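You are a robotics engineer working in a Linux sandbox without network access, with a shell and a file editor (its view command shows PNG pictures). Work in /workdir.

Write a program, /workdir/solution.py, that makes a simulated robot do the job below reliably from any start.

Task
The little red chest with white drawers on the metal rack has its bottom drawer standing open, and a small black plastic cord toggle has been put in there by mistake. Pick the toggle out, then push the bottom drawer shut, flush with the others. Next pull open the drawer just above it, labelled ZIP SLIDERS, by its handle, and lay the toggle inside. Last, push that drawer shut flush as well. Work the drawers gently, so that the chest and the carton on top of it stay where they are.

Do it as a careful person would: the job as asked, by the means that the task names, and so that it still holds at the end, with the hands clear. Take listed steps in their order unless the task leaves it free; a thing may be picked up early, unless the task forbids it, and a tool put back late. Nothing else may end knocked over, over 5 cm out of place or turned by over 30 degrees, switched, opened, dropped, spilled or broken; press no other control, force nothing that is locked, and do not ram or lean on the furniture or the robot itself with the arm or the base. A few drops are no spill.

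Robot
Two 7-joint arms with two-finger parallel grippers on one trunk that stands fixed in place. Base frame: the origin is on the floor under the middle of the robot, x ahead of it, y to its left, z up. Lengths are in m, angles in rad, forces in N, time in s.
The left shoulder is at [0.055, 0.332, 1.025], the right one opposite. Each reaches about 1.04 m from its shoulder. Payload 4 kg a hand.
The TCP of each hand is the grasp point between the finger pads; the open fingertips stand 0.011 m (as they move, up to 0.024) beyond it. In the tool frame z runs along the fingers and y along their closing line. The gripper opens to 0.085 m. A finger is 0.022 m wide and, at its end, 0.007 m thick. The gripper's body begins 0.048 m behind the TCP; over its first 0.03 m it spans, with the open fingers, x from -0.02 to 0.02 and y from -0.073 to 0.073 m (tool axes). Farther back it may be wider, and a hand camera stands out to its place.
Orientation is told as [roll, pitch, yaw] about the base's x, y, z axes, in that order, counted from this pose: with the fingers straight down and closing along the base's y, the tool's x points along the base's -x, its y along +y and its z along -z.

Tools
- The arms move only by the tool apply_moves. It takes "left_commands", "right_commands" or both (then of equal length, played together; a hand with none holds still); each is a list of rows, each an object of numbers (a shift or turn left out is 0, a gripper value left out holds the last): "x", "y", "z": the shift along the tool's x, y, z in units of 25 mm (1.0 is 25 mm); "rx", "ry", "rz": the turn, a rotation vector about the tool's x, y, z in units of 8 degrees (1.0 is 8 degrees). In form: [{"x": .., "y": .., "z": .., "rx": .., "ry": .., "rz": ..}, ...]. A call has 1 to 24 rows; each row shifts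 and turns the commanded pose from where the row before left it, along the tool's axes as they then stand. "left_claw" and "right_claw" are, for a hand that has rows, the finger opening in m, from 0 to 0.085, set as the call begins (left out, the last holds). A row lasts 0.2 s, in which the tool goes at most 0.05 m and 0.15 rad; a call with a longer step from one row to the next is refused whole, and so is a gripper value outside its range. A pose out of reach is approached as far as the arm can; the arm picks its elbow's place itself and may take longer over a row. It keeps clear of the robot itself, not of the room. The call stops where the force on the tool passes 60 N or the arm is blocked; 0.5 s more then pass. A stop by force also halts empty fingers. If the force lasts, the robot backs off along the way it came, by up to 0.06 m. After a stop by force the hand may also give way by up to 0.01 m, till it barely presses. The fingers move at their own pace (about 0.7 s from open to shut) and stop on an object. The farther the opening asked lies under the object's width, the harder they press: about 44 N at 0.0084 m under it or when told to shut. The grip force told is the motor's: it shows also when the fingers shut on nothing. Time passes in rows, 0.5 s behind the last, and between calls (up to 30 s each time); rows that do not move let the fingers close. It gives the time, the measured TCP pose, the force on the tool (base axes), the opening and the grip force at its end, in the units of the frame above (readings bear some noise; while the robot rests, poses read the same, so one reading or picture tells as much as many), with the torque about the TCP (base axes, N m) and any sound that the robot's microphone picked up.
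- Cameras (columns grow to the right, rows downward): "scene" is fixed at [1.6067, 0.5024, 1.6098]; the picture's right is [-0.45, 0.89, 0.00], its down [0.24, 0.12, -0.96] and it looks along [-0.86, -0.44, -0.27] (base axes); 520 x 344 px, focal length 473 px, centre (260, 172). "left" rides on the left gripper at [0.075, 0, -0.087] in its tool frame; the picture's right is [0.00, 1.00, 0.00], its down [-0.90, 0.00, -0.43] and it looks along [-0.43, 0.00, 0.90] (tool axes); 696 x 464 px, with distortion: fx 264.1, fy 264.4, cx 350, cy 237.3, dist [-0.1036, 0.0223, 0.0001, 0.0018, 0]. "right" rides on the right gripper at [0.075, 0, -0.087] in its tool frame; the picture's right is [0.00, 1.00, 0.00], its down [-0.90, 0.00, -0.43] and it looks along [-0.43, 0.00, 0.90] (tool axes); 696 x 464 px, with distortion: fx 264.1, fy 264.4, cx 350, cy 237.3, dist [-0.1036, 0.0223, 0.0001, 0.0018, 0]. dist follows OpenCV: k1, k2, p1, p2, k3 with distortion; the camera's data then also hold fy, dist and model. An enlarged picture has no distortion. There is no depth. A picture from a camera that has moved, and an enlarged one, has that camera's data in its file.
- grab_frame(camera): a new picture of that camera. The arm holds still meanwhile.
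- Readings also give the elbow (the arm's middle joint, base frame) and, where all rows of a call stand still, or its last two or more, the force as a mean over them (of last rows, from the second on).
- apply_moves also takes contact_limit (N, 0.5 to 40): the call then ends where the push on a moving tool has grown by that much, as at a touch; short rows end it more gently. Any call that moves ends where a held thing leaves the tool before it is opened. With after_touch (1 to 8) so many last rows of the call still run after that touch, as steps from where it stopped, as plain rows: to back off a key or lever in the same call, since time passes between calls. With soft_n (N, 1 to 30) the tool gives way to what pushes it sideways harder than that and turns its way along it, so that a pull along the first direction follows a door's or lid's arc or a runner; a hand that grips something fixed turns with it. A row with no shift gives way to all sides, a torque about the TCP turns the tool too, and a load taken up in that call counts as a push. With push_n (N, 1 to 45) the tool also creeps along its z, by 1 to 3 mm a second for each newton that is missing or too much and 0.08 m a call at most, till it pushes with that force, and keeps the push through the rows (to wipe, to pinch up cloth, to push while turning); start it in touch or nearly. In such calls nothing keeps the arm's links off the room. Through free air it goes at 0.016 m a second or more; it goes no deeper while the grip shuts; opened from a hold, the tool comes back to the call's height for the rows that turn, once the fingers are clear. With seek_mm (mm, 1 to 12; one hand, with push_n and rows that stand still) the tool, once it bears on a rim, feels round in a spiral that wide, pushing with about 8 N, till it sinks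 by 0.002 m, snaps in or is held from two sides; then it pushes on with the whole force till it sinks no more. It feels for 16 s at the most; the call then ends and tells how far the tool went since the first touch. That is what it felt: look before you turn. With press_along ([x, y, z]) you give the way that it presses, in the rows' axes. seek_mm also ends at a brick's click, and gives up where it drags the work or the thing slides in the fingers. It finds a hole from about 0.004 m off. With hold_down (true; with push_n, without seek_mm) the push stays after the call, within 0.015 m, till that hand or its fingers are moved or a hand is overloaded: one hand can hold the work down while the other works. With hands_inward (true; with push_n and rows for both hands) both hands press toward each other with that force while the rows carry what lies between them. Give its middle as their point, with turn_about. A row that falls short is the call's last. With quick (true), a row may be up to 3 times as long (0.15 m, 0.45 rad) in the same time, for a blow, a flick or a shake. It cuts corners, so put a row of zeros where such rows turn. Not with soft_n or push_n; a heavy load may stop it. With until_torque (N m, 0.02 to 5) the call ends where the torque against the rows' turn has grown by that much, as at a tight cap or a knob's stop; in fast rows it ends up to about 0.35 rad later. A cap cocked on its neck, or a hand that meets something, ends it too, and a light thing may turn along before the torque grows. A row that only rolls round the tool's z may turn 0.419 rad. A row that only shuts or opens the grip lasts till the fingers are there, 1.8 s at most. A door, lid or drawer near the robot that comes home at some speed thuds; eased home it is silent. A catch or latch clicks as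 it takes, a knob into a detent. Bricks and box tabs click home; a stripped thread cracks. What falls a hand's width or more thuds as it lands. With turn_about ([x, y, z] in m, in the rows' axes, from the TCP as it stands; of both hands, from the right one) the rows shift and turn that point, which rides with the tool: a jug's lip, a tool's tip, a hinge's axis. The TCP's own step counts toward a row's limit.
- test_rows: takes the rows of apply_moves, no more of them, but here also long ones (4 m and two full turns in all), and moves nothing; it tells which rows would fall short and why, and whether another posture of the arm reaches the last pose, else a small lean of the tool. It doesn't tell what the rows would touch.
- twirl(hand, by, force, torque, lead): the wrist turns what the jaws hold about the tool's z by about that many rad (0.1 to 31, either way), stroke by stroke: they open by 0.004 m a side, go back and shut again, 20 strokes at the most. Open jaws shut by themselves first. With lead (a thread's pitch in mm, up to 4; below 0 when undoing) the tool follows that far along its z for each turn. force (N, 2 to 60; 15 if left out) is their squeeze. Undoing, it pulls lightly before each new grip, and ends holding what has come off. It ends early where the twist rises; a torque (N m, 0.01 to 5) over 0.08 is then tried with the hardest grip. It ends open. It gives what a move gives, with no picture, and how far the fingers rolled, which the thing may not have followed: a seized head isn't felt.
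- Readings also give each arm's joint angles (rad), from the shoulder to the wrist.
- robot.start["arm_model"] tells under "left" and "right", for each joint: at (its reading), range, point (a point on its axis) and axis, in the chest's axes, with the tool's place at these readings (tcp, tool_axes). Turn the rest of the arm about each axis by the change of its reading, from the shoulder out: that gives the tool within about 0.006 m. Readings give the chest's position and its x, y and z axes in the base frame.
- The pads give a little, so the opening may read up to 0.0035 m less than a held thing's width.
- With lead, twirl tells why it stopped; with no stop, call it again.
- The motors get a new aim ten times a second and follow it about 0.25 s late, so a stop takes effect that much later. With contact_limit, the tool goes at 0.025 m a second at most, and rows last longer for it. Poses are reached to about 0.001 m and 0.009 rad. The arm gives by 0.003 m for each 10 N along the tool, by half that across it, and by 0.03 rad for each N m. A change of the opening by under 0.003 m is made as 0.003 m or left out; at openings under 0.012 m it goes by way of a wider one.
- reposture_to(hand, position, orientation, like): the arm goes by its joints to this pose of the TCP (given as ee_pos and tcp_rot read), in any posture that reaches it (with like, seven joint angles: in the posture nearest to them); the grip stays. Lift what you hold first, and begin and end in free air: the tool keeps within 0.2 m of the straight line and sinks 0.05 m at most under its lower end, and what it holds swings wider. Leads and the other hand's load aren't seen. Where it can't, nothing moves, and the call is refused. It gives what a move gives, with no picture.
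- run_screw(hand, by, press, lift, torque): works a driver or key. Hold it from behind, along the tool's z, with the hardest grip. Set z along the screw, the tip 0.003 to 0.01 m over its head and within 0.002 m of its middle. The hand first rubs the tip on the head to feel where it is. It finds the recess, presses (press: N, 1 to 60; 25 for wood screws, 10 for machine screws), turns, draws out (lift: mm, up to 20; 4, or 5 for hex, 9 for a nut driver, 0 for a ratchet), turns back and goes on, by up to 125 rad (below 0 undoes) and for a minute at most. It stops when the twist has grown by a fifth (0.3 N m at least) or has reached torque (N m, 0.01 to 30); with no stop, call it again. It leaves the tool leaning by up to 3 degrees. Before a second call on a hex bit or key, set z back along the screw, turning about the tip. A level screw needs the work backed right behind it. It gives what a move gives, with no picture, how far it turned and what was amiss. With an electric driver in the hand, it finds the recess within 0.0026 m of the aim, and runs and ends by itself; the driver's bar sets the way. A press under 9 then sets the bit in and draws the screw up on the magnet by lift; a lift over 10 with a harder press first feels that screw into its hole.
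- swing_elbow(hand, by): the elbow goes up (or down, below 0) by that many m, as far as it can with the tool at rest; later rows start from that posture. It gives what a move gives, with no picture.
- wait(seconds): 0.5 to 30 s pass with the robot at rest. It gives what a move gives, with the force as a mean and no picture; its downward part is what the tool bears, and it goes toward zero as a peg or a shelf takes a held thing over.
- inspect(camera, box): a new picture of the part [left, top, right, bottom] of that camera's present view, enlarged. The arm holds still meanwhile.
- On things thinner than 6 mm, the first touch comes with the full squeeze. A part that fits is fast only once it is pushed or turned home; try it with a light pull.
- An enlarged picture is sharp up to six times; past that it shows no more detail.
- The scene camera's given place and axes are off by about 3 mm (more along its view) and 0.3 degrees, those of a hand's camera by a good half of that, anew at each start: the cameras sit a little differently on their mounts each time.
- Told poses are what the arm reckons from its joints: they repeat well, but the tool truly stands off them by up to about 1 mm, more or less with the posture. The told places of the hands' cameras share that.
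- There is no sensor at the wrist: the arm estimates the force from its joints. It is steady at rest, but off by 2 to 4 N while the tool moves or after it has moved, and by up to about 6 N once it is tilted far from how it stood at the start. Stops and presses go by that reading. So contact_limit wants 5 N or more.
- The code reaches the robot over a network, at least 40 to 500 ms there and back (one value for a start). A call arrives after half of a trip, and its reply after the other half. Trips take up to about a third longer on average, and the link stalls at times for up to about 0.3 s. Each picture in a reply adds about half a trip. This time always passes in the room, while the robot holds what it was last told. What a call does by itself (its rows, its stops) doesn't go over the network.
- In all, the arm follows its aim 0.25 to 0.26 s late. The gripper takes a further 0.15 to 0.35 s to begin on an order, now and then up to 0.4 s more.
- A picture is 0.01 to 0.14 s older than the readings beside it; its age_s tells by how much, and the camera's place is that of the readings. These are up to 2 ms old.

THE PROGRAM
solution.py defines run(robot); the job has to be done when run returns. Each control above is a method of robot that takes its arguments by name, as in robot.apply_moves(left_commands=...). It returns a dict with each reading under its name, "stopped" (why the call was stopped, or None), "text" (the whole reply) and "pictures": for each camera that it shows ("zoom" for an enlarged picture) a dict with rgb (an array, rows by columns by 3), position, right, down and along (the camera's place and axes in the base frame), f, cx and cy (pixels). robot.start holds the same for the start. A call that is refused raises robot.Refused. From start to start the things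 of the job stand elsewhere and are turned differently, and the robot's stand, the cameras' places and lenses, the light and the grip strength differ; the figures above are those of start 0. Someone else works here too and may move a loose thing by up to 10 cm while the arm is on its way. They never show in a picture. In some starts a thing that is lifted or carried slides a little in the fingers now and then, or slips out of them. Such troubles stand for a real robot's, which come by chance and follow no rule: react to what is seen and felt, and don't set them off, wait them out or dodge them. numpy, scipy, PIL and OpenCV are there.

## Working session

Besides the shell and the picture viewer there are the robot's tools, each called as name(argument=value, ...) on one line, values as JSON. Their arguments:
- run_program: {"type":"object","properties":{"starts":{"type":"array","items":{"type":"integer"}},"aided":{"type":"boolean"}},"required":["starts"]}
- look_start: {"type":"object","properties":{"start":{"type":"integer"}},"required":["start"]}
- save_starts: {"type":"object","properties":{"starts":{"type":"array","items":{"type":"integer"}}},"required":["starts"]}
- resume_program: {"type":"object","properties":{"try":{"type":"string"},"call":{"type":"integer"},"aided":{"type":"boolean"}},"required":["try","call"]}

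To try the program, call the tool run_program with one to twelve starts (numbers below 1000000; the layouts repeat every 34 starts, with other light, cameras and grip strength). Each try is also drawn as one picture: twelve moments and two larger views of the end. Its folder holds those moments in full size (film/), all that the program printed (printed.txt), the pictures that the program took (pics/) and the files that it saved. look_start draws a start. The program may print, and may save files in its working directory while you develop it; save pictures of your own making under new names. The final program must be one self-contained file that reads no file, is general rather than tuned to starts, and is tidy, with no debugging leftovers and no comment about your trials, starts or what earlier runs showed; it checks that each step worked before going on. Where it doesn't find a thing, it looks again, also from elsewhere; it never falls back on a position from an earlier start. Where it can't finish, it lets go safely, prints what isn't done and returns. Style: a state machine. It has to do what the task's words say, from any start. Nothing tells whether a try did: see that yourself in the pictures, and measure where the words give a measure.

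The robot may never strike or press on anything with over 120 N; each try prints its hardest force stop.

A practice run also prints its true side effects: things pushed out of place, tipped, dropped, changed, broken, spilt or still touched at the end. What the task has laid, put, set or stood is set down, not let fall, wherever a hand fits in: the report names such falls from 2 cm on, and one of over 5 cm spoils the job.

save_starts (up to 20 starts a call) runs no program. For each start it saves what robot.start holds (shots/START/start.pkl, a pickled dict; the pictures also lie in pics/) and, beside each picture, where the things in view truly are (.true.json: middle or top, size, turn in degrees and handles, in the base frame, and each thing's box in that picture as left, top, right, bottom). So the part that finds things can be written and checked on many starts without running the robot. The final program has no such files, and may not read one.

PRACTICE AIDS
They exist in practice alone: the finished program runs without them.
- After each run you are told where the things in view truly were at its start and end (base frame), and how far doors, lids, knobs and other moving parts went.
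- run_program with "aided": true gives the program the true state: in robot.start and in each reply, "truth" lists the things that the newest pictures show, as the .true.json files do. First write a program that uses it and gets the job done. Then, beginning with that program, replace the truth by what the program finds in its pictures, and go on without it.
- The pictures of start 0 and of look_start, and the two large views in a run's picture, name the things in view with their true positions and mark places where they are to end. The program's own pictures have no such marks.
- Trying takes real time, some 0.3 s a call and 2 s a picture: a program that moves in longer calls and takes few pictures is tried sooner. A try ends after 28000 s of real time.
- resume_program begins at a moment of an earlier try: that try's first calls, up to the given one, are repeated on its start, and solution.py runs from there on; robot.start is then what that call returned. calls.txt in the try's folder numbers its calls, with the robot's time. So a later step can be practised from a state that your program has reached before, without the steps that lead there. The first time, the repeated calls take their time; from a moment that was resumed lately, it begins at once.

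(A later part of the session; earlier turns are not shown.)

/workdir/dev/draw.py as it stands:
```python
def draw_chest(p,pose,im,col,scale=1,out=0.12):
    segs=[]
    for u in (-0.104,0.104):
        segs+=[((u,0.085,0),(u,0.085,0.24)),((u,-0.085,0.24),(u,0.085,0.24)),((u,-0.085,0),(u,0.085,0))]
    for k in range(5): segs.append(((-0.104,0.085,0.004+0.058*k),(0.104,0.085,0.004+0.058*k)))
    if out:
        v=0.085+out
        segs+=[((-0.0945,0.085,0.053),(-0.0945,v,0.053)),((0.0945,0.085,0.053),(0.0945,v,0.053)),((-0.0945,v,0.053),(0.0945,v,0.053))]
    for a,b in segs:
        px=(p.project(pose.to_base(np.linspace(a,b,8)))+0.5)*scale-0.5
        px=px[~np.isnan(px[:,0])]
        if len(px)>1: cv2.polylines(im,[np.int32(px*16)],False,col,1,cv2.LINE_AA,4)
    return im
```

```bash
cd /workdir && cat src/35_measure.py src/40_toggle.py src/45_table.py src/57_eye.py
```

```text
def chest_edges(levels):
    """The edges of the red frame round the given drawers."""
    inner, recess = HALF_WIDTH - RAIL, FRONT - 0.001
    edges = []
    for base, side in grid(PITCH * np.array(levels), [-1, 1]):
        edges += [
            edge_samples((side * inner, recess, base + 0.016), (side * inner, recess, base + 0.048),
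                         (-side, 0, 0), 8),
            edge_samples((side * 0.035, FRONT, base + PITCH), (side * 0.088, FRONT, base + PITCH), -UP, 7),
            edge_samples((side * 0.035, recess, base + RAIL), (side * 0.085, recess, base + RAIL), UP, 7)]
    return np.vstack(edges)


def fit_chest(picture, guess, levels, doubt, yaw_doubt):
    """The chest's pose from the edges of its frame, and the share of them that fit.

    `levels` are the drawers round which the frame shows; the doubts tell how far off the guess may be.
    """
    red, green, blue = cv2.split(picture.rgb)
    excess = cv2.GaussianBlur(np.maximum(red - np.maximum(green, blue), 0), (0, 0), 0.6)
    scale = picture.focal[0] / np.linalg.norm(picture.camera.position - guess.position)

    def place(values):
        return guess.carry(Pose.level(*values))

    reaches = np.maximum(scale * doubt * np.array([1, 0.6, 0.3, 0.15]), 2.5).round()
    return fit_edges(picture, excess / max(np.percentile(excess, 99), 30), chest_edges(levels),
                     place, [2 * doubt, 2 * doubt, doubt, yaw_doubt], reaches, 0.12)


def fit_rim(picture, chest, level, out):
    """The chest's pose, refined by the rim of its open drawer as it shows from above."""
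    top, face = level * PITCH + RIM_Z - 0.0008, FRONT + out
    edges = []
    for side, way in grid([-1, 1], [-1, 1]):
        u, v = side * (INNER_HALF_WIDTH + WALL / 2) + way * WALL / 2, face - WALL / 2 + way * WALL / 2
        edges += [edge_samples((u, FRONT + 0.015, top), (u, face - 0.008, top), (way, 0, 0), 20),
                  edge_samples((side * 0.003, v, top), (side * 0.083, v, top), (0, way, 0), 14)]

    def place(values):
        return chest.carry(Pose.level(*values))

    fitted, share = fit_edges(picture, -picture.darkness(), np.vstack(edges), place,
                              [0.003, 0.003, 0.002, 0.02], [6, 4, 2.5, 2], 0.04)
    return fitted if share > 0.65 else chest


def lettering(picture, image, chest, level, out, rows):
    """A square-on view of a drawer's label, were the drawer that far out; rows are heights."""
    points = grid([FRONT + out], level * PITCH + LABEL_Z + rows, np.linspace(-0.03, 0.03, 120))
    return picture.read(image, chest.to_base(points[:, [2, 0, 1]])).reshape(len(rows), -1)


def drawer_out(picture, chest, level, expected, doubt):
    """How far a drawer stands out, by where its label's lettering shows; or None."""
    darkness = picture.darkness()
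    rows = np.arange(-0.009, 0.0091, 0.00025)

    def likeness(out):
        label = lettering(picture, darkness, chest, level, out, rows)
        margin = np.maximum(label[rows > 0.0065].mean(axis=0), label[rows < -0.0065].mean(axis=0))
        ink = (label[abs(rows) < 0.004].mean(axis=0) - margin).reshape(4, -1)
        return np.nan_to_num(np.minimum(ink.mean(axis=1), 2 * ink.std(axis=1)).min())

    out = max(np.arange(max(expected - doubt, -0.003), expected + doubt, 0.0007), key=likeness)
    if likeness(out) < 0.08:
        return None
    for _ in range(2):
        rise = np.gradient(lettering(picture, picture.rgb.max(axis=2), chest, level, out, rows).mean(axis=1))
        lines = []
        for side in (-1, 1):
            slope = side * rise * (abs(rows - side * 0.005) < 0.003)
            weight = np.maximum(slope - 0.5 * slope.max(), 0) * (abs(rows - rows[slope.argmax()]) < 0.001)
            lines.append((weight * rows).sum() / (weight.sum() + 1e-9))
        sight = chest.to_local(picture.camera.position) - (0, FRONT + out, level * PITCH + LABEL_Z)
        out -= np.mean(lines) * sight[1] / sight[2]
    return out if np.isfinite(out) else None


# ---------------------------------------------------------------- finding the toggle

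def toggle_edges(toggle, picture):
    """The outline that a lying toggle shows to a camera, in the toggle's frame."""
    angles = np.radians(np.arange(0, 360, 15))
    skin = np.vstack([np.column_stack([np.full(len(angles), x), r * np.cos(angles), r * np.sin(angles)])
                      for x, r in TOGGLE_PROFILE])
    local = picture.camera.to_local(toggle.to_base(skin))
    hull = cv2.convexHull(np.float32(1000 * local[:, :2] / local[:, 2:]), returnPoints=False)[:, 0]
    corners = skin[np.append(hull, hull[0])]
    lengths = np.append(0, np.linalg.norm(np.diff(corners, axis=0), axis=1).cumsum())
    steps = np.linspace(0, lengths[-1], 60, endpoint=False)
    points = np.column_stack([np.interp(steps, lengths, column) for column in corners.T])
    return np.stack([points, unit(np.roll(points, -1, 0) - np.roll(points, 1, 0)), unit(points)], 1)


def dark_spots(picture, ground, us, vs):
    """Places of small dark things on a level ground, within the given ranges, the darkest first."""
    us, vs = (np.arange(low, high, 0.001) for low, high in (us, vs))
    darkness = picture.darkness()
    size = int(0.022 * picture.focal[0] / np.linalg.norm(ground.position - picture.camera.position)) | 1
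    spots = darkness - cv2.morphologyEx(darkness, cv2.MORPH_OPEN, np.ones((size, size)))
    places = ground.to_base(grid(us, vs, [TOGGLE_RADIUS])).reshape(len(us), len(vs), 3)
    score = cv2.GaussianBlur(np.nan_to_num(picture.read(spots, places)), (0, 0), 3.5, borderType=cv2.BORDER_CONSTANT)
    peaks = (score == cv2.dilate(score, np.ones((21, 21)))) & (score > 0.25)
    return list(places[peaks][np.argsort(-score[peaks])])


def fit_toggle(picture, place):
    """The toggle's frame (x along its axis) near a place, or None if it isn't there."""
    darkness = picture.darkness()
    shifts = grid(*[np.arange(-9, 10) * 0.0014] * 2, [0])
    scale = picture.focal[0] / np.linalg.norm(place - picture.camera.position)
    reaches = np.maximum(scale * np.array([0.0025, 0.0018, 0.0012, 0.0012]), 2).round()

    def likeness(frame):
        """For each shift, how far it is darker inside the outline than outside, all round it."""
        rim = toggle_edges(frame, picture)[:, 0]
        inner, outer = (picture.read(darkness, frame.to_base(share * rim) + shifts[:, None]) for share in (0.8, 1.25))
        return np.tanh(2 * np.nan_to_num(inner - outer)).mean(axis=1)

    def fit(yaws):
        frames = [Pose.level(*place, yaw) for yaw in yaws]
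        scores = np.array([likeness(frame) for frame in frames])
        guess = frames[scores.max(axis=1).argmax()].shifted(shifts[scores.max(axis=0).argmax()])
        toggle, share = fit_edges(picture, darkness, toggle_edges(guess, picture),
                                  lambda values: guess.carry(Pose.level(*values[:2], 0.0, values[2])),
                                  [0.004, 0.004, 0.3], reaches, 0.08)
        return scores.max() + share, toggle

    either_way_round = np.radians(range(0, 360, 10)).reshape(2, -1)
    merit, toggle = max(map(fit, either_way_round), key=lambda entry: entry[0])
    return toggle if merit > 1.4 else None


# ---------------------------------------------------------------- finding the table

def shows_wood(picture, places):
    """Which of the places show as pale, bare wood."""
    red, green, blue = cv2.split(cv2.GaussianBlur(picture.rgb, (0, 0), 1.5) + 1)
    level = picture.read(green, places)
    bright = 0.65 * np.nanpercentile(level, 90)
    yellow = (green - blue) / red
    usual = np.median(picture.read(yellow, places)[level > bright])
    even = np.hypot(*np.gradient(np.log(green))) < 0.03
    wood = even & (green > bright) & (green > 0.65 * red) & ((yellow > 0.5 * usual) | (green > 240))
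    return picture.read(wood, places) > 0.5


def lies_alone(picture, place):
    """Whether an even surface shows all round a place."""
    ring = picture.read(picture.rgb[..., 1], place + turn("z", np.linspace(0, 2 * np.pi, 60)[:, None]) @ [0.025, 0, 0])
    return bool(np.min(ring) > 0.6 * np.max(ring))


def free_table_spot(pictures, shoulder):
    """A place on the table, well inside its edges and near the shoulder; or None."""
    cell = 0.005
    span = np.arange(-1.2, 1.2, cell)
    places = grid(shoulder[0] + span, shoulder[1] + span, [TABLE_HEIGHT]).reshape(len(span), -1, 3)
    reach = np.linalg.norm(places[..., :2] - shoulder[:2], axis=2)
    wood = np.any([shows_wood(picture, places) for picture in pictures], axis=0) & (reach < 1.15)
    inside = cell * distance_transform_edt(wood)
    _, patches = cv2.connectedComponents(np.uint8(inside > 0.08))
    cost = reach + 4 * np.maximum(0.135 - inside, 0)
    cost[patches != patches.flat[inside.argmax()]] = np.inf
    if inside.max() < 0.135 or cost.min() > 0.87:
        return None
    return places.reshape(-1, 3)[cost.argmin()]


def finger_edges(opening):
    """The edges of the pads that the hand's camera sees against the room, in the tool frame."""
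    tip, half = fingertip(opening), PAD_HALF_WIDTH
    edges = []
    for side in (-1, 1):
        y = side * opening / 2
        edges += [
            edge_samples((-0.008, y, tip), (0.008, y, tip), (0, 0, 1), 10),
            edge_samples((-half, y, tip - 0.004), (-half, y, tip - 0.033), (-1, 0, 0), 14),
            edge_samples((half, y + side * 0.002, tip), (half, y + side * 0.006, tip), (0, 0, 1), 5)]
    return np.vstack(edges)


class Eye:
    """A hand's camera.  The open fingers in its pictures tell how it sits on its mount."""

    def __init__(self, arm):
        self.arm = arm
        self.on_hand = Picture(arm.robot.start["pictures"][arm.side])
        self.on_hand.camera = arm.pose.inverse().carry(self.on_hand.camera)
        self.shift = np.zeros(3)
        self.finger_images = []
        self.learn(self.on_hand)

    def learn(self, picture):
        if self.arm.opening < OPEN - 0.0006:
            return
        self.finger_images.append(picture.rgb.mean(axis=2))
        fingers, share = fit_edges(self.on_hand, -np.log(np.mean(self.finger_images, axis=0) + 20),
                                   finger_edges(self.arm.opening), BASE.shifted,
                                   [0.002] * 3, [10, 5, 3, 2], 0.12, glare=0.01)
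        if share > 0.75:
            self.shift = -fingers.position

    def corrected(self, picture):
        picture.camera = picture.camera.shifted(self.arm.pose.axes @ self.shift)
        return picture

    def look(self):
        picture = Picture(self.arm.robot.grab_frame(camera=self.arm.side)["pictures"][self.arm.side])
        self.learn(picture)
        return self.corrected(picture)

    def zoom(self, picture, point, radius):
        """An enlarged picture about a point of the present one; that one itself if out of view."""
        box = picture.box_around(point, radius)
        if box is None:
            return picture
        reply = self.arm.robot.inspect(camera=self.arm.side, box=box)
        return self.corrected(Picture(reply["pictures"]["zoom"]))
```

```bash
cd /workdir && cat src/50_arm.py src/55_motion.py
```

```text
# ---------------------------------------------------------------- the room and the arm's shape

def slab(corners, half_widths, spacing):
    """Points on a part of the hand: a (y, z) outline with its half width along x."""
    rim = outline(np.column_stack([np.broadcast_to(half_widths, len(corners)), corners]), spacing)
    return np.vstack([rim, rim * [-1, 1, 1], rim[::2] * [0, 1, 1]])


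@functools.lru_cache(maxsize=None)
def finger_points(opening):
    """Points on the outside of both fingers and their links, in the tool frame."""
    gap, tip = opening / 2, fingertip(opening)
    back = gap + PAD_THICKNESS
    finger = np.vstack([
        slab([(gap, tip - PAD_LENGTH), (gap, tip), (back, tip), (back, tip - PAD_LENGTH)],
             PAD_HALF_WIDTH, 0.004),
        slab([(gap + 0.012, tip - 0.006), (gap + 0.0135, tip - 0.011), (gap + 0.0135, tip - 0.036)], 0.0075, 0.004),
        slab([(gap + 0.003, tip - 0.037), (gap + 0.015, tip - 0.037), (gap + 0.030, tip - 0.046),
              (0.062 + 0.08 * opening, -0.062 - 0.25 * opening), (0.06 + 0.08 * opening, -0.068 - 0.25 * opening),
              (0.041, -0.087), (0.036, -0.1)], 0.0135, 0.004),
        slab([(gap + 0.002, tip - 0.04), (0.006, -0.07), (0.008, -0.082), (0.02, -0.082), (0.019, -0.07),
              (gap + 0.013, tip - 0.044)], [0.0135, 0.0195, 0.0195, 0.0195, 0.0195, 0.0135], 0.005),
        slab([(0.0, -0.048), (0.02, -0.05), (0.041, -0.08)], 0.0135, 0.008)])
    return np.unique(np.vstack([finger, finger * [1, -1, 1]]).round(4), axis=0)


@functools.lru_cache(maxsize=None)
def hand_balls(opening):
    """The whole hand as balls in the tool frame: their middles and their radii."""
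    boxes = [((0.062, 0.099), (-0.014, 0.014), (-0.114, -0.08), 0.012),      # hand camera
             ((0.035, 0.079), (-0.049, 0.049), (-0.164, -0.125), 0.012),     # wrist module
             ((-0.053, -0.03), (-0.016, 0.016), (-0.12, -0.083), 0.007)]     # connector
    ring = np.radians(np.arange(0, 360, 15))
    parts = [(finger_points(opening), 0.0),
             (np.column_stack([0.029 * np.cos(ring), 0.029 * np.sin(ring), np.full(len(ring), -0.111)]), 0.01),
             (grid([0], [0], np.arange(-0.12, -0.18, -0.01) - 0.005), 0.039),
             (grid([0], [0], np.arange(-0.19, -0.23, -0.01)), 0.044)]
    for *box, radius in boxes:
        inset = 0.57 * radius
        parts.append((grid(*[np.linspace(low + inset, high - inset, int((high - low) / (2 * inset)) + 1)
                             for low, high in box]), radius))
    return (np.vstack([points for points, _ in parts]),
            np.concatenate([np.full(len(points), radius) for points, radius in parts]))


class Room:
    """Obstacles, as groups of boxes that each stand square in some frame."""

    def __init__(self, *groups):
        self.groups = [(frame, np.array(boxes, float)) for frame, boxes in groups]

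    def __add__(self, other):
        return Room(*self.groups, *other.groups)

    def distance(self, points):
        """From each point to the nearest obstacle; below 0 inside of one."""
        nearest = np.full(np.shape(points)[:-1], np.inf)
        for frame, boxes in self.groups:
            x, y, z = (np.maximum(low - along[..., None], along[..., None] - high) for along, (low, high)
                       in zip(np.moveaxis(frame.to_local(points), -1, 0), boxes.transpose(1, 2, 0)))
            outside = np.sqrt(np.maximum(x, 0) ** 2 + np.maximum(y, 0) ** 2 + np.maximum(z, 0) ** 2)
            inside = np.minimum(np.maximum(np.maximum(x, y), z), 0)
            nearest = np.minimum(nearest, (outside + inside).min(axis=-1))
        return nearest

    def hand_clearance(self, pose, opening):
        middles, radii = hand_balls(round(opening, 3))
        return (self.distance(pose.to_base(middles)) - radii).min()

    def clearances_at(self, places, axes, opening, enough):
        """The hand's clearances, up to `enough`, in one attitude at several nearby places."""
        middles, radii = hand_balls(round(opening, 3))
        middles, centre = middles @ axes.T, places.mean(axis=0)
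        near = self.distance(middles + centre) - radii < enough + np.linalg.norm(places - centre, axis=1).max()
        return (self.distance(middles[near] + places[:, None]) - radii[near]).min(axis=1, initial=enough)

    def clearances(self, first, last, opening):
        """The hand's clearances along a straight move."""
        distance, angle = first.apart(last)
        shares = np.linspace(0, 1, int(max(distance / 0.008, angle / 0.06)) + 2)
        return np.array([self.hand_clearance(first.towards(last, share), opening) for share in shares])

    def hides(self, point, camera):
        return self.distance(np.linspace(point, camera, 150)).min() < 0


BASE = Pose(np.zeros(3), np.eye(3))
ANY = (-3.0, 3.0)
MAST = Room((BASE, [((-0.08, -0.01), (-0.035, 0.035), (0.0, 1.7)),
                    ((-0.1, 0.06), (-0.09, 0.07), (1.48, 1.7))]))
LOW_THINGS = Room((BASE, [(ANY, ANY, (-1.0, 0.88))]))                        # table, chairs
WORK_SPACE = Room((BASE, [((0.15, 3.0), (-3.0, 0.36), ANY)]))                  # of the right arm
UNSEEN_SIDE = Room((BASE, [(ANY, (-3.0, -0.42), ANY), ((0.15, 3.0), (-3.0, -0.28), (0.0, 1.14))]))


def chest_room(chest, shoulder, level=None, out=0.0):
    """The chest with one drawer standing `out`, and all the space that its rack may take.

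    The open drawer's floor is left out, since the fingers have to come down to it.
    """
    rack = np.clip(chest.to_local(shoulder)[1] - 0.10, 0.10, 0.18)
    outer, face = INNER_HALF_WIDTH + WALL, FRONT + out
    boxes = [((-3.0, -0.15), (-3.0, rack), ANY),                  # posts and the next bay
             ((-3.0, -HALF_WIDTH), (-3.0, 0.10), ANY),
             ((-3.0, -outer), (-3.0, FRONT), ANY),
             ((outer, 3.0), (-3.0, FRONT), ANY),
             (ANY, (-3.0, rack), (-3.0, 0.0)),                    # the shelf and all below it
             (ANY, (-3.0, rack), (0.415, 3.0))]                   # the shelf above
    if level is None:
        boxes.append((ANY, (-3.0, FRONT), ANY))
    else:
        walls = (level * PITCH + RAIL, level * PITCH + RIM_Z)
        boxes += [(ANY, (-3.0, FRONT), ((level + 1) * PITCH, 3.0)),
                  (ANY, (-3.0, FRONT), (-3.0, level * PITCH)),
                  (ANY, (-3.0, face - DRAWER_DEPTH), ANY),
                  ((-outer, -INNER_HALF_WIDTH), (-3.0, face), walls),
                  ((INNER_HALF_WIDTH, outer), (-3.0, face), walls),
                  ((-outer, outer), (face - WALL, face), walls)]
    for k in range(4):
        root, middle = (face if k == level else FRONT), k * PITCH + TAB_Z
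        boxes.append(((-TAB_HALF_WIDTH, TAB_HALF_WIDTH), (root, root + TAB_DEPTH),
                      (middle - TAB_THICKNESS / 2, middle + TAB_THICKNESS / 2)))
    return Room((chest, boxes))


class Kinematics:
    """One arm's joints, built from the model that the robot gives at the start."""

    LINK_RADIUS = 0.05
    SWINGS = np.radians(np.arange(-60, 121, 7.5))   # of the elbow, round the line to the wrist

    def __init__(self, start, side):
        model = start["arm_model"][side]
        trunk = Pose(np.array(start["chest position"]), np.array(start["chest axes"]).T)
        self.rest = np.array(model["at"])
        self.low, self.high = np.array(model["range"]).T
        self.points = trunk.to_base(model["point"])
        self.axes = unit(model["axis"] @ trunk.axes.T)
        tool_axes = Rotation.from_matrix(trunk.axes @ np.array(model["tool_axes"]).T).as_matrix()
        self.tool = Pose(trunk.to_base(model["tcp"]), tool_axes)
        self.shoulder = np.append(self.points[0, :2], self.points[1, 2])
        self.upper_arm, self.forearm = np.linalg.norm(np.diff(self.points[1::2], axis=0), axis=1)
        self.hand_length = np.linalg.norm(self.tool.position - self.points[5])
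        self.upright_tool, _, upright_axes = self.forward(np.zeros(7))
        self.senses = np.sign(upright_axes.sum(axis=1))
        self.body = MAST                            # the rest of the robot

    def forward(self, joints):
        """The tool's pose, and each joint's point and axis."""
        spins = Rotation.from_rotvec(self.axes * (joints - self.rest)[:, None]).as_matrix()
        rotation, shift = np.eye(3), np.zeros(3)
        points, axes = np.empty((7, 3)), np.empty((7, 3))
        for i in range(7):
            points[i], axes[i] = rotation @ self.points[i] + shift, rotation @ self.axes[i]
            rotation = rotation @ spins[i]
            shift = points[i] - rotation @ self.points[i]
        return Pose(shift, rotation).carry(self.tool), points, axes

    def solve(self, pose, joints):
        """The joint angles near the given ones that reach the pose, or None."""
        for _ in range(30):
            now, points, axes = self.forward(joints)
            error = np.append(pose.position - now.position,
                              0.3 * cv2.Rodrigues(pose.axes @ now.axes.T)[0])
            if error @ error < 1e-7:
                return joints
            jacobian = np.hstack([np.cross(axes, now.position - points), 0.3 * axes])
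            step = jacobian @ np.linalg.solve(jacobian.T @ jacobian + 1e-4 * np.eye(6), error)
            joints = np.clip(joints + step * min(1.0, 0.5 / abs(step).max()),
                             self.low + 0.05, self.high - 0.05)
        return None

    def as_room(self, joints):
        """The arm in this posture, as an obstacle."""
        pose, points, _ = self.forward(joints)
        links = [(points[0], points[3], 0.06), (points[3], points[5], 0.06), (points[5], pose.position, 0.09)]
        return Room((BASE, [np.column_stack([np.minimum(a, b) - pad, np.maximum(a, b) + pad])
                            for a, b, pad in links]))

    def spine_clearance(self, elbow, wrist, pointing, room):
        upper = np.linspace((self.shoulder + elbow) / 2, elbow, 4)
        spine = [upper, np.linspace(elbow, wrist, 8), np.linspace(wrist, wrist + 0.08 * pointing, 3)]
        return room.distance(np.concatenate(spine)).min(axis=0) - self.LINK_RADIUS

    def link_clearance(self, joints, room):
        pose, points, _ = self.forward(joints)
        return self.spine_clearance(points[3], points[5], pose.axes[:, 2], room)

    def clearance(self, joints, opening, room):
        return min(self.link_clearance(joints, room), room.hand_clearance(self.forward(joints)[0], opening))

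    def slack(self, joints):
        return np.minimum(joints - self.low, self.high - joints).min(axis=-1)

    def elbow_choices(self, poses, room):
        """For each pose and swing: the elbow, the wrist and the ease, from 0 (none) to 1."""
        pointing = np.array([pose.axes[:, 2] for pose in poses])[:, None]
        wrist = np.array([pose.position for pose in poses])[:, None] - self.hand_length * pointing
        span = np.linalg.norm(wrist - self.shoulder, axis=2, keepdims=True)
        line = (wrist - self.shoulder) / span
        side = unit(np.cross(UP, line))
        along = (self.upper_arm ** 2 - self.forearm ** 2 + span ** 2) / (2 * span)
        radius = np.sqrt(np.maximum(self.upper_arm ** 2 - along ** 2, 1e-6))
        elbow = self.shoulder + along * line + radius * (
            np.cos(self.SWINGS)[:, None] * np.cross(line, side) + np.sin(self.SWINGS)[:, None] * side)
        wrist = np.broadcast_to(wrist, elbow.shape)
        bend = np.arccos(np.clip((unit(wrist - elbow) * pointing).sum(axis=2), -1, 1))
        stretch = self.upper_arm + self.forearm - span[..., 0]
        margins = [(self.spine_clearance(elbow, wrist, pointing, room + self.body) - 0.012) / 0.05,
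                   (self.high[5] - 0.08 - bend) / 0.3, (bend - 0.25) / 0.35,
                   (stretch - 0.01) / 0.04, (span[..., 0] - 0.27) / 0.06,
                   np.maximum((1.35 - self.SWINGS) / 0.25,     # the robot shuns a low elbow near its midline
                              (-0.05 - elbow[..., 1]) / 0.03)]
        return elbow, wrist, np.clip(functools.reduce(np.minimum, margins), 0, 1)

    def rough_postures(self, elbow, wrist, pose):
        """The four sets of joint angles that put the hand about at a pose, for each of some elbows."""
        upper, fore = unit(elbow - self.shoulder), unit(wrist - elbow)
        hinge = unit(np.cross(upper, fore))
        upper_axes, fore_axes = (np.stack([np.cross(hinge, z), hinge, z], -1) for z in (upper, fore))
        hand_turn = fore_axes.transpose(0, 2, 1) @ pose.axes @ self.upright_tool.axes.T
        triples = (Rotation.from_matrix(axes).as_euler("ZYZ") for axes in (upper_axes, hand_turn))
        shoulders, wrists = ([t, t * [1, -1, 1] + [np.pi, 0, np.pi]] for t in triples)
        bend = np.arccos((upper * fore).sum(axis=1))
        angles = np.array([np.column_stack([s, bend, w]) for s in shoulders for w in wrists])
        return (angles * self.senses + np.pi) % (2 * np.pi) - np.pi

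    def ranked_postures(self, poses, room, now):
        """Rough postures at the first pose that suit all poses, and their costs; the cheapest first."""
        elbow, wrist, ease = self.elbow_choices(poses, room)
        easy = ease.min(axis=0) > 0
        if not easy.any():
            return [], [np.inf]
        joints = self.rough_postures(elbow[0, easy], wrist[0, easy], poses[0])
        costs = (0.2 * np.linalg.norm(joints - now, axis=2) - ease.min(axis=0)[easy]
                 + 2 * np.maximum(0.45 - self.slack(joints), 0))
        return joints.reshape(-1, 7)[costs.ravel().argsort()], np.sort(costs.ravel())

    def follow(self, joints, poses):
        """The postures along straight moves through the poses, or None where they fail."""
        track = [joints]
        for first, second in zip(poses, poses[1:]):
            distance, angle = first.apart(second)
            for share in np.linspace(0, 1, int(max(distance / 0.04, angle / 0.15)) + 2)[1:]:
                track.append(self.solve(first.towards(second, share), track[-1]))
                if track[-1] is None:
                    return None
        return track

    def can_follow(self, joints, poses, room):
        track = self.follow(joints, poses)
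        return track is not None and min(self.link_clearance(q, room + self.body) for q in track) > 0.01

    def posture_for(self, poses, room, now):
        """A good posture at the first pose from which straight moves reach the others, or None."""
        for seed in self.ranked_postures(poses, room, now)[0][:12]:
            joints = self.solve(poses[0], seed)
            if joints is not None and self.can_follow(joints, poses, room):
                return joints
        return None

    @staticmethod
    def stations(*corners):
        """Postures at short steps along a line of them; none in between has a straight wrist."""
        steps = np.vstack([corners[0]] + [np.linspace(a, b, int(abs(b - a).max() / 0.6) + 2)[1:]
                                          for a, b in zip(corners, corners[1:])])
        steps[1:-1, 5] = np.copysign(np.maximum(abs(steps[1:-1, 5]), 0.38), steps[1:-1, 5])
        return steps

    def route(self, first, last, opening, room):
        """Postures that lead from one to another through free air, or None."""
        room = room + self.body + LOW_THINGS
        ends = [self.clearance(q, opening, room) for q in (first, last)]

        def free(joints):
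            needed = [clear - 0.002 + 0.02 * abs(joints - end).max() for clear, end in zip(ends, (first, last))]
            return self.clearance(joints, opening, room) > min(0.03, *needed)

        random = np.random.default_rng(0)
        vias = (first + random.uniform(0, 1, (400, 1)) * (last - first)
                + random.normal(size=(400, 7)) * np.linspace(0.1, 0.7, 400)[:, None])
        for via in [[], *np.clip(vias, self.low + 0.15, self.high - 0.15)[:, None]]:
            steps = self.stations(first, *via, last)
            if all(map(free, steps)) and all(free(joints) for a, b in zip(steps, steps[1:])
                                             for joints in np.linspace(a, b, int(abs(b - a).max() / 0.04) + 2)):
                return steps[1:]
        return None


class Arm:
    """Moves one arm and keeps its latest readings."""

    def __init__(self, robot, side):
        self.robot, self.side = robot, side
        self.model = Kinematics(robot.start, side)
        self.reading = robot.start

    def read(self, name):
        return np.array(self.reading[f"{self.side}_{name}"])

    @property
    def pose(self):
        return Pose(self.read("ee_pos"), turn("xyz", self.read("tcp_rot")) @ HAND_DOWN)

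    @property
    def joints(self):
        return self.read("joint angles")

    @property
    def opening(self):
        return float(self.read("grip_width"))

    @property
    def lost_load(self):
        """Whether the last move ended only because something slipped from the fingers."""
        return "left the tool" in str(self.reading["stopped"])

    def play(self, rows, **options):
        self.reading = self.robot.apply_moves(**{f"{self.side}_commands": rows}, **options)

    def set_fingers(self, opening):
        self.play([{"x": 0.0}] * 3, **{f"{self.side}_claw": float(opening)})

    def rows_to(self, target, step):
        start = self.pose
        distance, angle = start.apart(target)
        poses = [start.towards(target, share)
                 for share in np.linspace(0, 1, int(max(distance / step, angle / 0.12)) + 2)]
        rows = []
        for before, after in zip(poses, poses[1:]):
            move = before.inverse().carry(after)
            spin = Rotation.from_matrix(move.axes).as_rotvec(degrees=True)
            rows.append(dict(zip(("x", "y", "z", "rx", "ry", "rz"),
                                 map(float, (*move.position / 0.025, *spin / 8)))))
        return rows

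    def glide(self, target, step=0.03, **options):
        """Move straight to a pose, `step` to a row; False if the arm met something on the way."""
        for _ in range(2):
            rows = self.rows_to(target, step)
            for first in range(0, len(rows), 24):
                self.play(rows[first:first + 24], **options)
                if self.reading["stopped"]:
                    break
            if not self.lost_load:
                break
        return not self.reading["stopped"]

    def drive(self, shift, step):
        """Move by a shift against a load, making up for the arm's give along it."""
        goal, way = self.pose.position + shift, unit(shift)
        for _ in range(4):
            left = (goal - self.pose.position) @ way
            if left < 0.0004 or not self.glide(self.pose.shifted(left * way), min(step, left / 3), contact_limit=15):
                return

    def press_down(self, most):
        """Sink a millimetre at a time until the arm gives a little: a press of a few newtons."""
        top = self.pose.position[2]
        for sunk in np.arange(0.001, most, 0.001):
            self.glide(self.pose.shifted(-0.001 * UP))
            if self.pose.position[2] - (top - sunk) > 0.0012:
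                return

    def bend_to(self, joints):
        """Go by the joints to a nearby posture; False if the arm doesn't take it."""
        pose = self.model.forward(joints)[0]
        try:
            self.reading = self.robot.reposture_to(
                hand=self.side, position=pose.position.tolist(), like=joints.tolist(),
                orientation=Rotation.from_matrix(pose.axes @ HAND_DOWN).as_euler("xyz").tolist())
        except self.robot.Refused:
            return False
        if self.lost_load:
            return self.bend_to(joints)
        if self.reading["stopped"]:
            raise GiveUp(f"the {self.side} arm was stopped ({self.reading['stopped']})")
        return abs(self.joints - joints).max() < 0.3

    def travel(self, posture, room):
        """Go to a posture through free air; False if there is no way or the arm leaves it."""
        route = None if posture is None else self.model.route(self.joints, posture, self.opening, room)
        return route is not None and all(map(self.bend_to, route))

    def enter(self, path, room):
        """Go to a path's first pose, in a posture from which the others follow; False if it can't."""
        for _ in range(3):
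            here = self.pose
            distance, angle = here.apart(path[0])
            if distance < 0.3 and angle < 1.0 and self.model.can_follow(self.joints, [here, *path], room):
                gaps = room.clearances(here, path[0], self.opening)
                if gaps.min() >= min(0.02, gaps[0], gaps[-1]) - 0.002:
                    self.glide(path[0])
                    if self.pose.apart(path[0])[0] < 0.007:
                        return True
            before = self.joints
            if self.travel(self.model.posture_for(path, room, before), room):
                return True
            if np.array_equal(self.joints, before):
                break
        return False

    def enter_any(self, paths, room):
        """Enter the first of the paths that the arm can follow, and give it; or None."""
        return next((path for path in itertools.islice(paths, 12) if self.enter(path, room)), None)

    def swing(self, angle):
        """Swing the whole arm about the upright axis of its first joint."""
        self.bend_to(self.joints + np.eye(7)[0] * self.model.senses[0] * angle)
```

```bash
cd /workdir && cat dev/debug.py dev/build.sh dev/env.py dev/view.py; cat /tmp/t22.py
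```

```text
# ======== practice only
import time as _time, traceback as _tb, pickle as _pk
_run=run
def run(robot):
    np.set_printoptions(precision=4,suppress=True,linewidth=200)
    G=globals(); S={'T':{}, 'calls':0,'job':None}; LOG=open('log.txt','w'); NOTES=[]
    def say(*a): print(*a,file=LOG,flush=True)
    def note(*a): say(*a); NOTES.append(' '.join(map(str,a)).strip())
    def upd(r):
        for t in r.get('truth') or []: S['T'][t['name']]=t
    upd(robot.start)
    def tchest():
        d=S['T'].get('zip ends drawer')
        if d is None: return None
        ax=unit(d['axis']); c=np.array(d['centre'])-ax*(d['now']+0.006); c[2]=1.08
        return Pose(c,np.c_[[ax[1],-ax[0],0],ax,UP])
    mm=lambda v:np.round(1000*np.asarray(v,float),1).tolist()
    class R:
        Refused=robot.Refused; start=robot.start
        def __getattr__(s,n):
            def f(**k):
                prev=S.get('last',robot.start)
                try: r=getattr(robot,n)(**k)
                except robot.Refused as e:
                    S['calls']+=1; note('    REFUSED#%d'%S['calls'],n,e); say(k,S['job'].hand.joints); raise
                S['calls']+=1; upd(r)
                if 't' in r and 'right_joint angles' in r: S['last']=r
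                if n=='reposture_to':
                    h=k['hand']+'_joint angles'; a,b,c=np.array(prev[h]),np.array(k['like']),np.array(r[h]); dt=r['t']-prev['t']
                    if dt>3 or abs(b-c).max()>0.08:
                        (note if dt>6 or abs(b-c).max()>0.3 else say)('    repost#%d %.1fs off %.2f'%(S['calls'],dt,abs(b-c).max())); say('      from',a.round(2),'like',b.round(2),'got',c.round(2))
                        if dt>6: say(r['text'][:600])
                if r.get('stopped'): (say if k.get('contact_limit')==8 and 'force' in r['stopped'] else note)('    stop#%d'%S['calls'],str(r['stopped'])[-70:],r.get('right_ft_force'))
                for l in r['text'].splitlines():
                    if 'heard' in l: note('    #%d'%S['calls'],l[:80])
                return r
            return f
    def wrap(o,name,after):
        f=G[name] if o is None else getattr(o,name)
        def g(*a,**k):
            r=f(*a,**k); after(r,*a,**k); return r
        g.__name__=name
        if o is None: G[name]=g
        else: setattr(o,name,g)
    seq=[]
    def state(name):
        f=getattr(Job,name)
        def g(self):
            S['job']=self; seq.append(STATES[name])
            say('%s #%d t=%.0f'%(name,S['calls'],self.hand.reading['t']))
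            return f(self)
        g.__name__=name; setattr(Job,name,g)
    for n in STATES: state(n)
    def cerr(c):
        t=tchest()
        if t is None: return 'at %s yaw %.2f'%(mm(c.position),np.degrees(c.yaw))
        return 'err %s yaw %.2f'%(mm(t.to_local(c.to_base((0,FRONT,0)))-(0,FRONT,0)),np.degrees(t.inverse().carry(c).yaw))
    wrap(None,'search_chest',lambda r,*a:say('  search %.2f'%r[1],cerr(r[0])))
    wrap(None,'fit_chest',lambda r,p,g,l,d,y:d!=0.012 and (note if r[1]<0.8 else say)('  chest share %.2f'%r[1],cerr(r[0])))
    wrap(None,'fit_rim',lambda r,p,c,l,o:note('  no rim #%d'%S['calls']) if r is c else say('  rim',cerr(r)))
    def dout(r,p,c,l,e,d):
        t=S['T'].get(['zip teeth drawer','zip sliders drawer'][l],{}).get('now')
        (note if r is None or d>0.02 else say)('  out',None if r is None else mm(r),'expected',mm(e),'true',t,'' if d<0.02 else 'wide')
    wrap(None,'drawer_out',dout)
    def tog(r,p,place):
        j=S['job']; t=S['T'].get('cord toggle')
        if r is None: say('  toggle none #%d at'%S['calls'],mm(j.ground.to_local(place)),'true',t and mm(j.ground.to_local(t['centre'])))
        else: say('  toggle #%d'%S['calls'],j.site,mm(j.ground.to_local(r.position)[:2]),'%.0f'%(np.degrees(r.yaw-j.ground.yaw)%180),*(('err',mm(j.ground.axes.T@(r.position-t['centre'])),'%.0f'%((np.degrees(r.yaw)-t['yaw'])%180-90),'tilt',t['tilt']) if t else ()))
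    wrap(None,'fit_toggle',tog)
    def grasp(r,j):
        g=j.plan; z=j.ground.axes.T@g.pose.axes[:,2]
        say('  plan tilt %.0f az %.0f xz %.1f yz %.1f open %.3f gap %.1f'%(np.degrees(np.arccos(-z[2])),np.degrees(np.arctan2(z[0],-z[1])),*g.pose.axes[2,:2],g.opening,1000*j.room.hand_clearance(g.pose,g.opening)),*(('stroke',mm(g.stroke@j.ground.axes)[:2]) if hasattr(g,'stroke') else ('firm',g.firm)),'eye',mm(j.eye.shift))
    wrap(Job,'reach_for_toggle',grasp)
    wrap(Arm,'drive',lambda r,a,sh,step:say('  drive',mm(np.linalg.norm(sh)),'F',a.read('ft_force').round(1)))
    wrap(Arm,'press_down',lambda r,a,m:say('  pressed to',mm(a.pose.position-S['job'].plan.pose.position),'F',a.read('ft_force').round(1),'#%d'%S['calls']))
    wrap(Job,'touch_table',lambda r,j,p:say('  touch',r and mm(r),'table z %.4f'%j.table.position[2]))
    wrap(Arm,'set_fingers',lambda r,a,o:o==0 and a.opening>0.001 and say('  shut to',mm(a.opening)))
    def gl(r,a,t,*x,**k):
        d,an=a.pose.apart(t)
        if r and (d>0.002 or an>0.03): (note if d>0.007 or an>0.05 else say)('    short#%d'%S['calls'],mm(a.pose.position-t.position),round(an,3),a.joints.round(2))
    wrap(Arm,'glide',gl)
    try: _run(R())
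    finally:
        print(''.join(seq),'cpu %.0f'%_time.process_time(),'; '.join(NOTES)[:500]); LOG.close()
STATES={'find_table':'','make_room':'','find_chest':'','look_at_chest':'c','find_toggle':'f','reach_for_toggle':'r','take_toggle':'T','drag_toggle':'D','lay_toggle':'L','shut_drawer':'S','open_drawer':'O','open_wider':'W'}
#!/bin/bash
# build.sh [extra files]: concatenates src (+ extras) into solution.py
cd /workdir && cat src/*.py "$@" > solution.py && python -m py_compile solution.py
import sys,time,os,glob; sys.path.insert(0,'/workdir/dev')
from truth import *
for f in sorted(glob.glob('/workdir/src/*.py')): exec(compile(open(f).read(),f,'exec'))
exec(open('/workdir/dev/draw.py').read())
np.set_printoptions(precision=3,suppress=True,linewidth=200)
exec(open('/workdir/dev/runpic.py').read())
exec(open('/workdir/dev/data1.py').read())
exec(open('/workdir/dev/layouts.py').read())
exec(open('/workdir/dev/data2.py').read())
exec(open('/workdir/dev/data3.py').read())
import sys,cv2,numpy as np,glob
sys.path.insert(0,'/workdir/dev')
from mont import mont
def find(spec):
    r,n=spec.split(':'); f=sorted(glob.glob(f'/workdir/runs/{r}*/pics/*.png'))
    return f[int(n[1:])] if n[0]=='i' else [x for x in f if int(x.split('/')[-1].split('_')[0])==int(n)][0]
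fs=[find(a) for a in sys.argv[2:]]
cols=int(sys.argv[1]); w=min(696,1500//cols)
mont([(f.split('/')[-3]+' '+f.split('/')[-1][:-4],cv2.imread(f)[...,::-1]) for f in fs],cols,(w,w*2//3))
exec(open('/workdir/dev/env.py').read())
class H: pass
rng=np.random.default_rng(1); cases=[(19,TOG[19]),(19,(72.9,194.9,177))]
for k in range(int(sys.argv[2])):
    i=[19,8,4,28,17,14,5,33][k%8]; a=rng.uniform(0,180); c,sn=abs(np.cos(np.radians(a))),abs(np.sin(np.radians(a)))
    if k%3==0: a=rng.choice([0,90])+rng.uniform(-8,8); c,sn=abs(np.cos(np.radians(a))),abs(np.sin(np.radians(a)))
    eu,ev=11*c+6*sn,11*sn+6*c; U,V=91-eu,200.7-ev
    mode=rng.integers(3); u=rng.uniform(-U,U) if mode==0 else rng.choice([-1,1])*(U-rng.uniform(0,4)); v=rng.uniform(88,V) if mode==1 else V-rng.uniform(0,4)
    cases.append((i,(round(u),round(v),round(a))))
for i,T in cases[int(sys.argv[1])::2]:
    s,ch,m,out=layout(i); out-=0.0013; h=H(); h.model=m; h.joints=np.array([-2.4,-0.6,-2.1,0.9,0,1.7,-1.0])
    room=chest_room(ch,m.shoulder,0,out); tg=togpose(ch,*T); line='%2d %s'%(i,T); t0=time.time()
    def ok(L):
        for k,g in enumerate(L[:30]):
            for path in ways_down(g.pose,g.opening,room,h,0.05)[:3]:
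                if m.posture_for(path,room,h.joints) is not None: return k,g
        return len(L),None
    for k in range(5):
        n,g=ok([g for g in toggle_grasps(tg,room,m) if g.firm])
        if g: line+=' | %d pinch %.1f'%(n,1000*room.hand_clearance(g.pose,g.opening)); break
        D=[]
        for op in (0.0,0.06):
            n,d=ok(toggle_drags(tg,op,ch.to_base((0,0.145,0.019)),room,m))
            line+=(' | ' if not op else ' / ')+('NO%d'%n if not d else 'w%.1f g%.1f t%.0f %s'%(d.worth,1000*room.hand_clearance(d.pose,op),np.degrees(np.arccos(-d.pose.axes[2,2])),(1000*d.stroke@ch.axes).round()[:2]))
            if d: D.append(d)
        if not D: line+=' STUCK'; break
        tg=tg.shifted(D[0].stroke)
    print(line,'%.0fs'%(time.time()-t0),flush=True)
```

```bash
cd /workdir && (timeout 500 python /tmp/t22.py 0 14 > /tmp/o0.txt 2>&1 & timeout 500 python /tmp/t22.py 1 14 > /tmp/o1.txt 2>&1; wait); cat /tmp/o0.txt /tmp/o1.txt
```

```text
19 (74, 195, 179) | NO8 / w7.1 g4.3 t10 [-44. -11.] | w9.0 g5.9 t20 [-28. -36.] / w8.0 g9.7 t20 [-17. -22.] | 0 pinch 15.3 26s
19 (83, 187, 84) | w8.4 g5.3 t10 [-40. -20.] / w8.5 g5.8 t10 [-40. -20.] | 0 pinch 7.0 10s
 4 (78, 167, 136) | w9.2 g7.1 t10 [-43. -12.] / w9.0 g6.3 t0 [-43. -12.] | 0 pinch 9.0 26s
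17 (-35, 187, 47) | w9.1 g6.0 t20 [ 29. -35.] / w8.3 g5.9 t20 [ 39. -23.] | 0 pinch 6.5 22s
 5 (3, 189, 85) | w8.7 g4.8 t20 [ -3. -45.] / w7.2 g6.5 t10 [ -2. -28.] | 0 pinch 14.8 21s
19 (78, 193, 7) | w6.2 g3.1 t10 [-38. -24.] / w8.3 g5.1 t10 [-38. -24.] | 0 pinch 7.5 13s
 4 (82, 103, 92) | w8.1 g4.6 t30 [-40.  21.] / w8.9 g5.5 t48 [-40.  21.] | 0 pinch 7.6 9s
17 (-81, 175, 85) | w8.9 g5.0 t20 [ 42. -16.] / w4.7 g2.0 t38 [ 26. -10.] | 0 pinch 12.1 8s
19 (72.9, 194.9, 177) | NO8 / w6.7 g3.8 t10 [-44. -11.] | w9.1 g5.3 t20 [-27. -36.] / w8.0 g9.8 t20 [-17. -22.] | 0 pinch 15.3 24s
 8 (-76, 190, 149) | w8.9 g5.3 t10 [ 39. -23.] / w9.0 g7.1 t10 [ 39. -23.] | 1 pinch 3.3 19s
28 (-83, 189, 89) | w8.0 g5.4 t10 [ 40. -21.] / w5.8 g2.9 t10 [45. -6.] | 0 pinch 8.1 6s
14 (77, 192, 177) | w8.6 g5.8 t0 [-44.  -9.] / w9.0 g6.5 t0 [-38. -23.] | 0 pinch 7.8 16s
33 (-79, 185, 112) | w9.0 g5.3 t10 [ 40. -20.] / w9.3 g8.3 t10 [ 40. -20.] | 0 pinch 7.4 19s
 8 (-40, 186, 96) | w9.2 g6.7 t10 [ 31. -32.] / w7.6 g8.8 t20 [ 25. -12.] | 0 pinch 8.4 13s
28 (-75, 107, 148) | w8.7 g6.1 t30 [40. 20.] / w5.9 g5.1 t48 [ 2. 45.] | 0 pinch 10.0 9s
14 (-35, 191, 158) | w8.9 g5.9 t20 [ 27. -36.] / w8.9 g5.7 t0 [ 27. -36.] | 0 pinch 10.2 23s
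```

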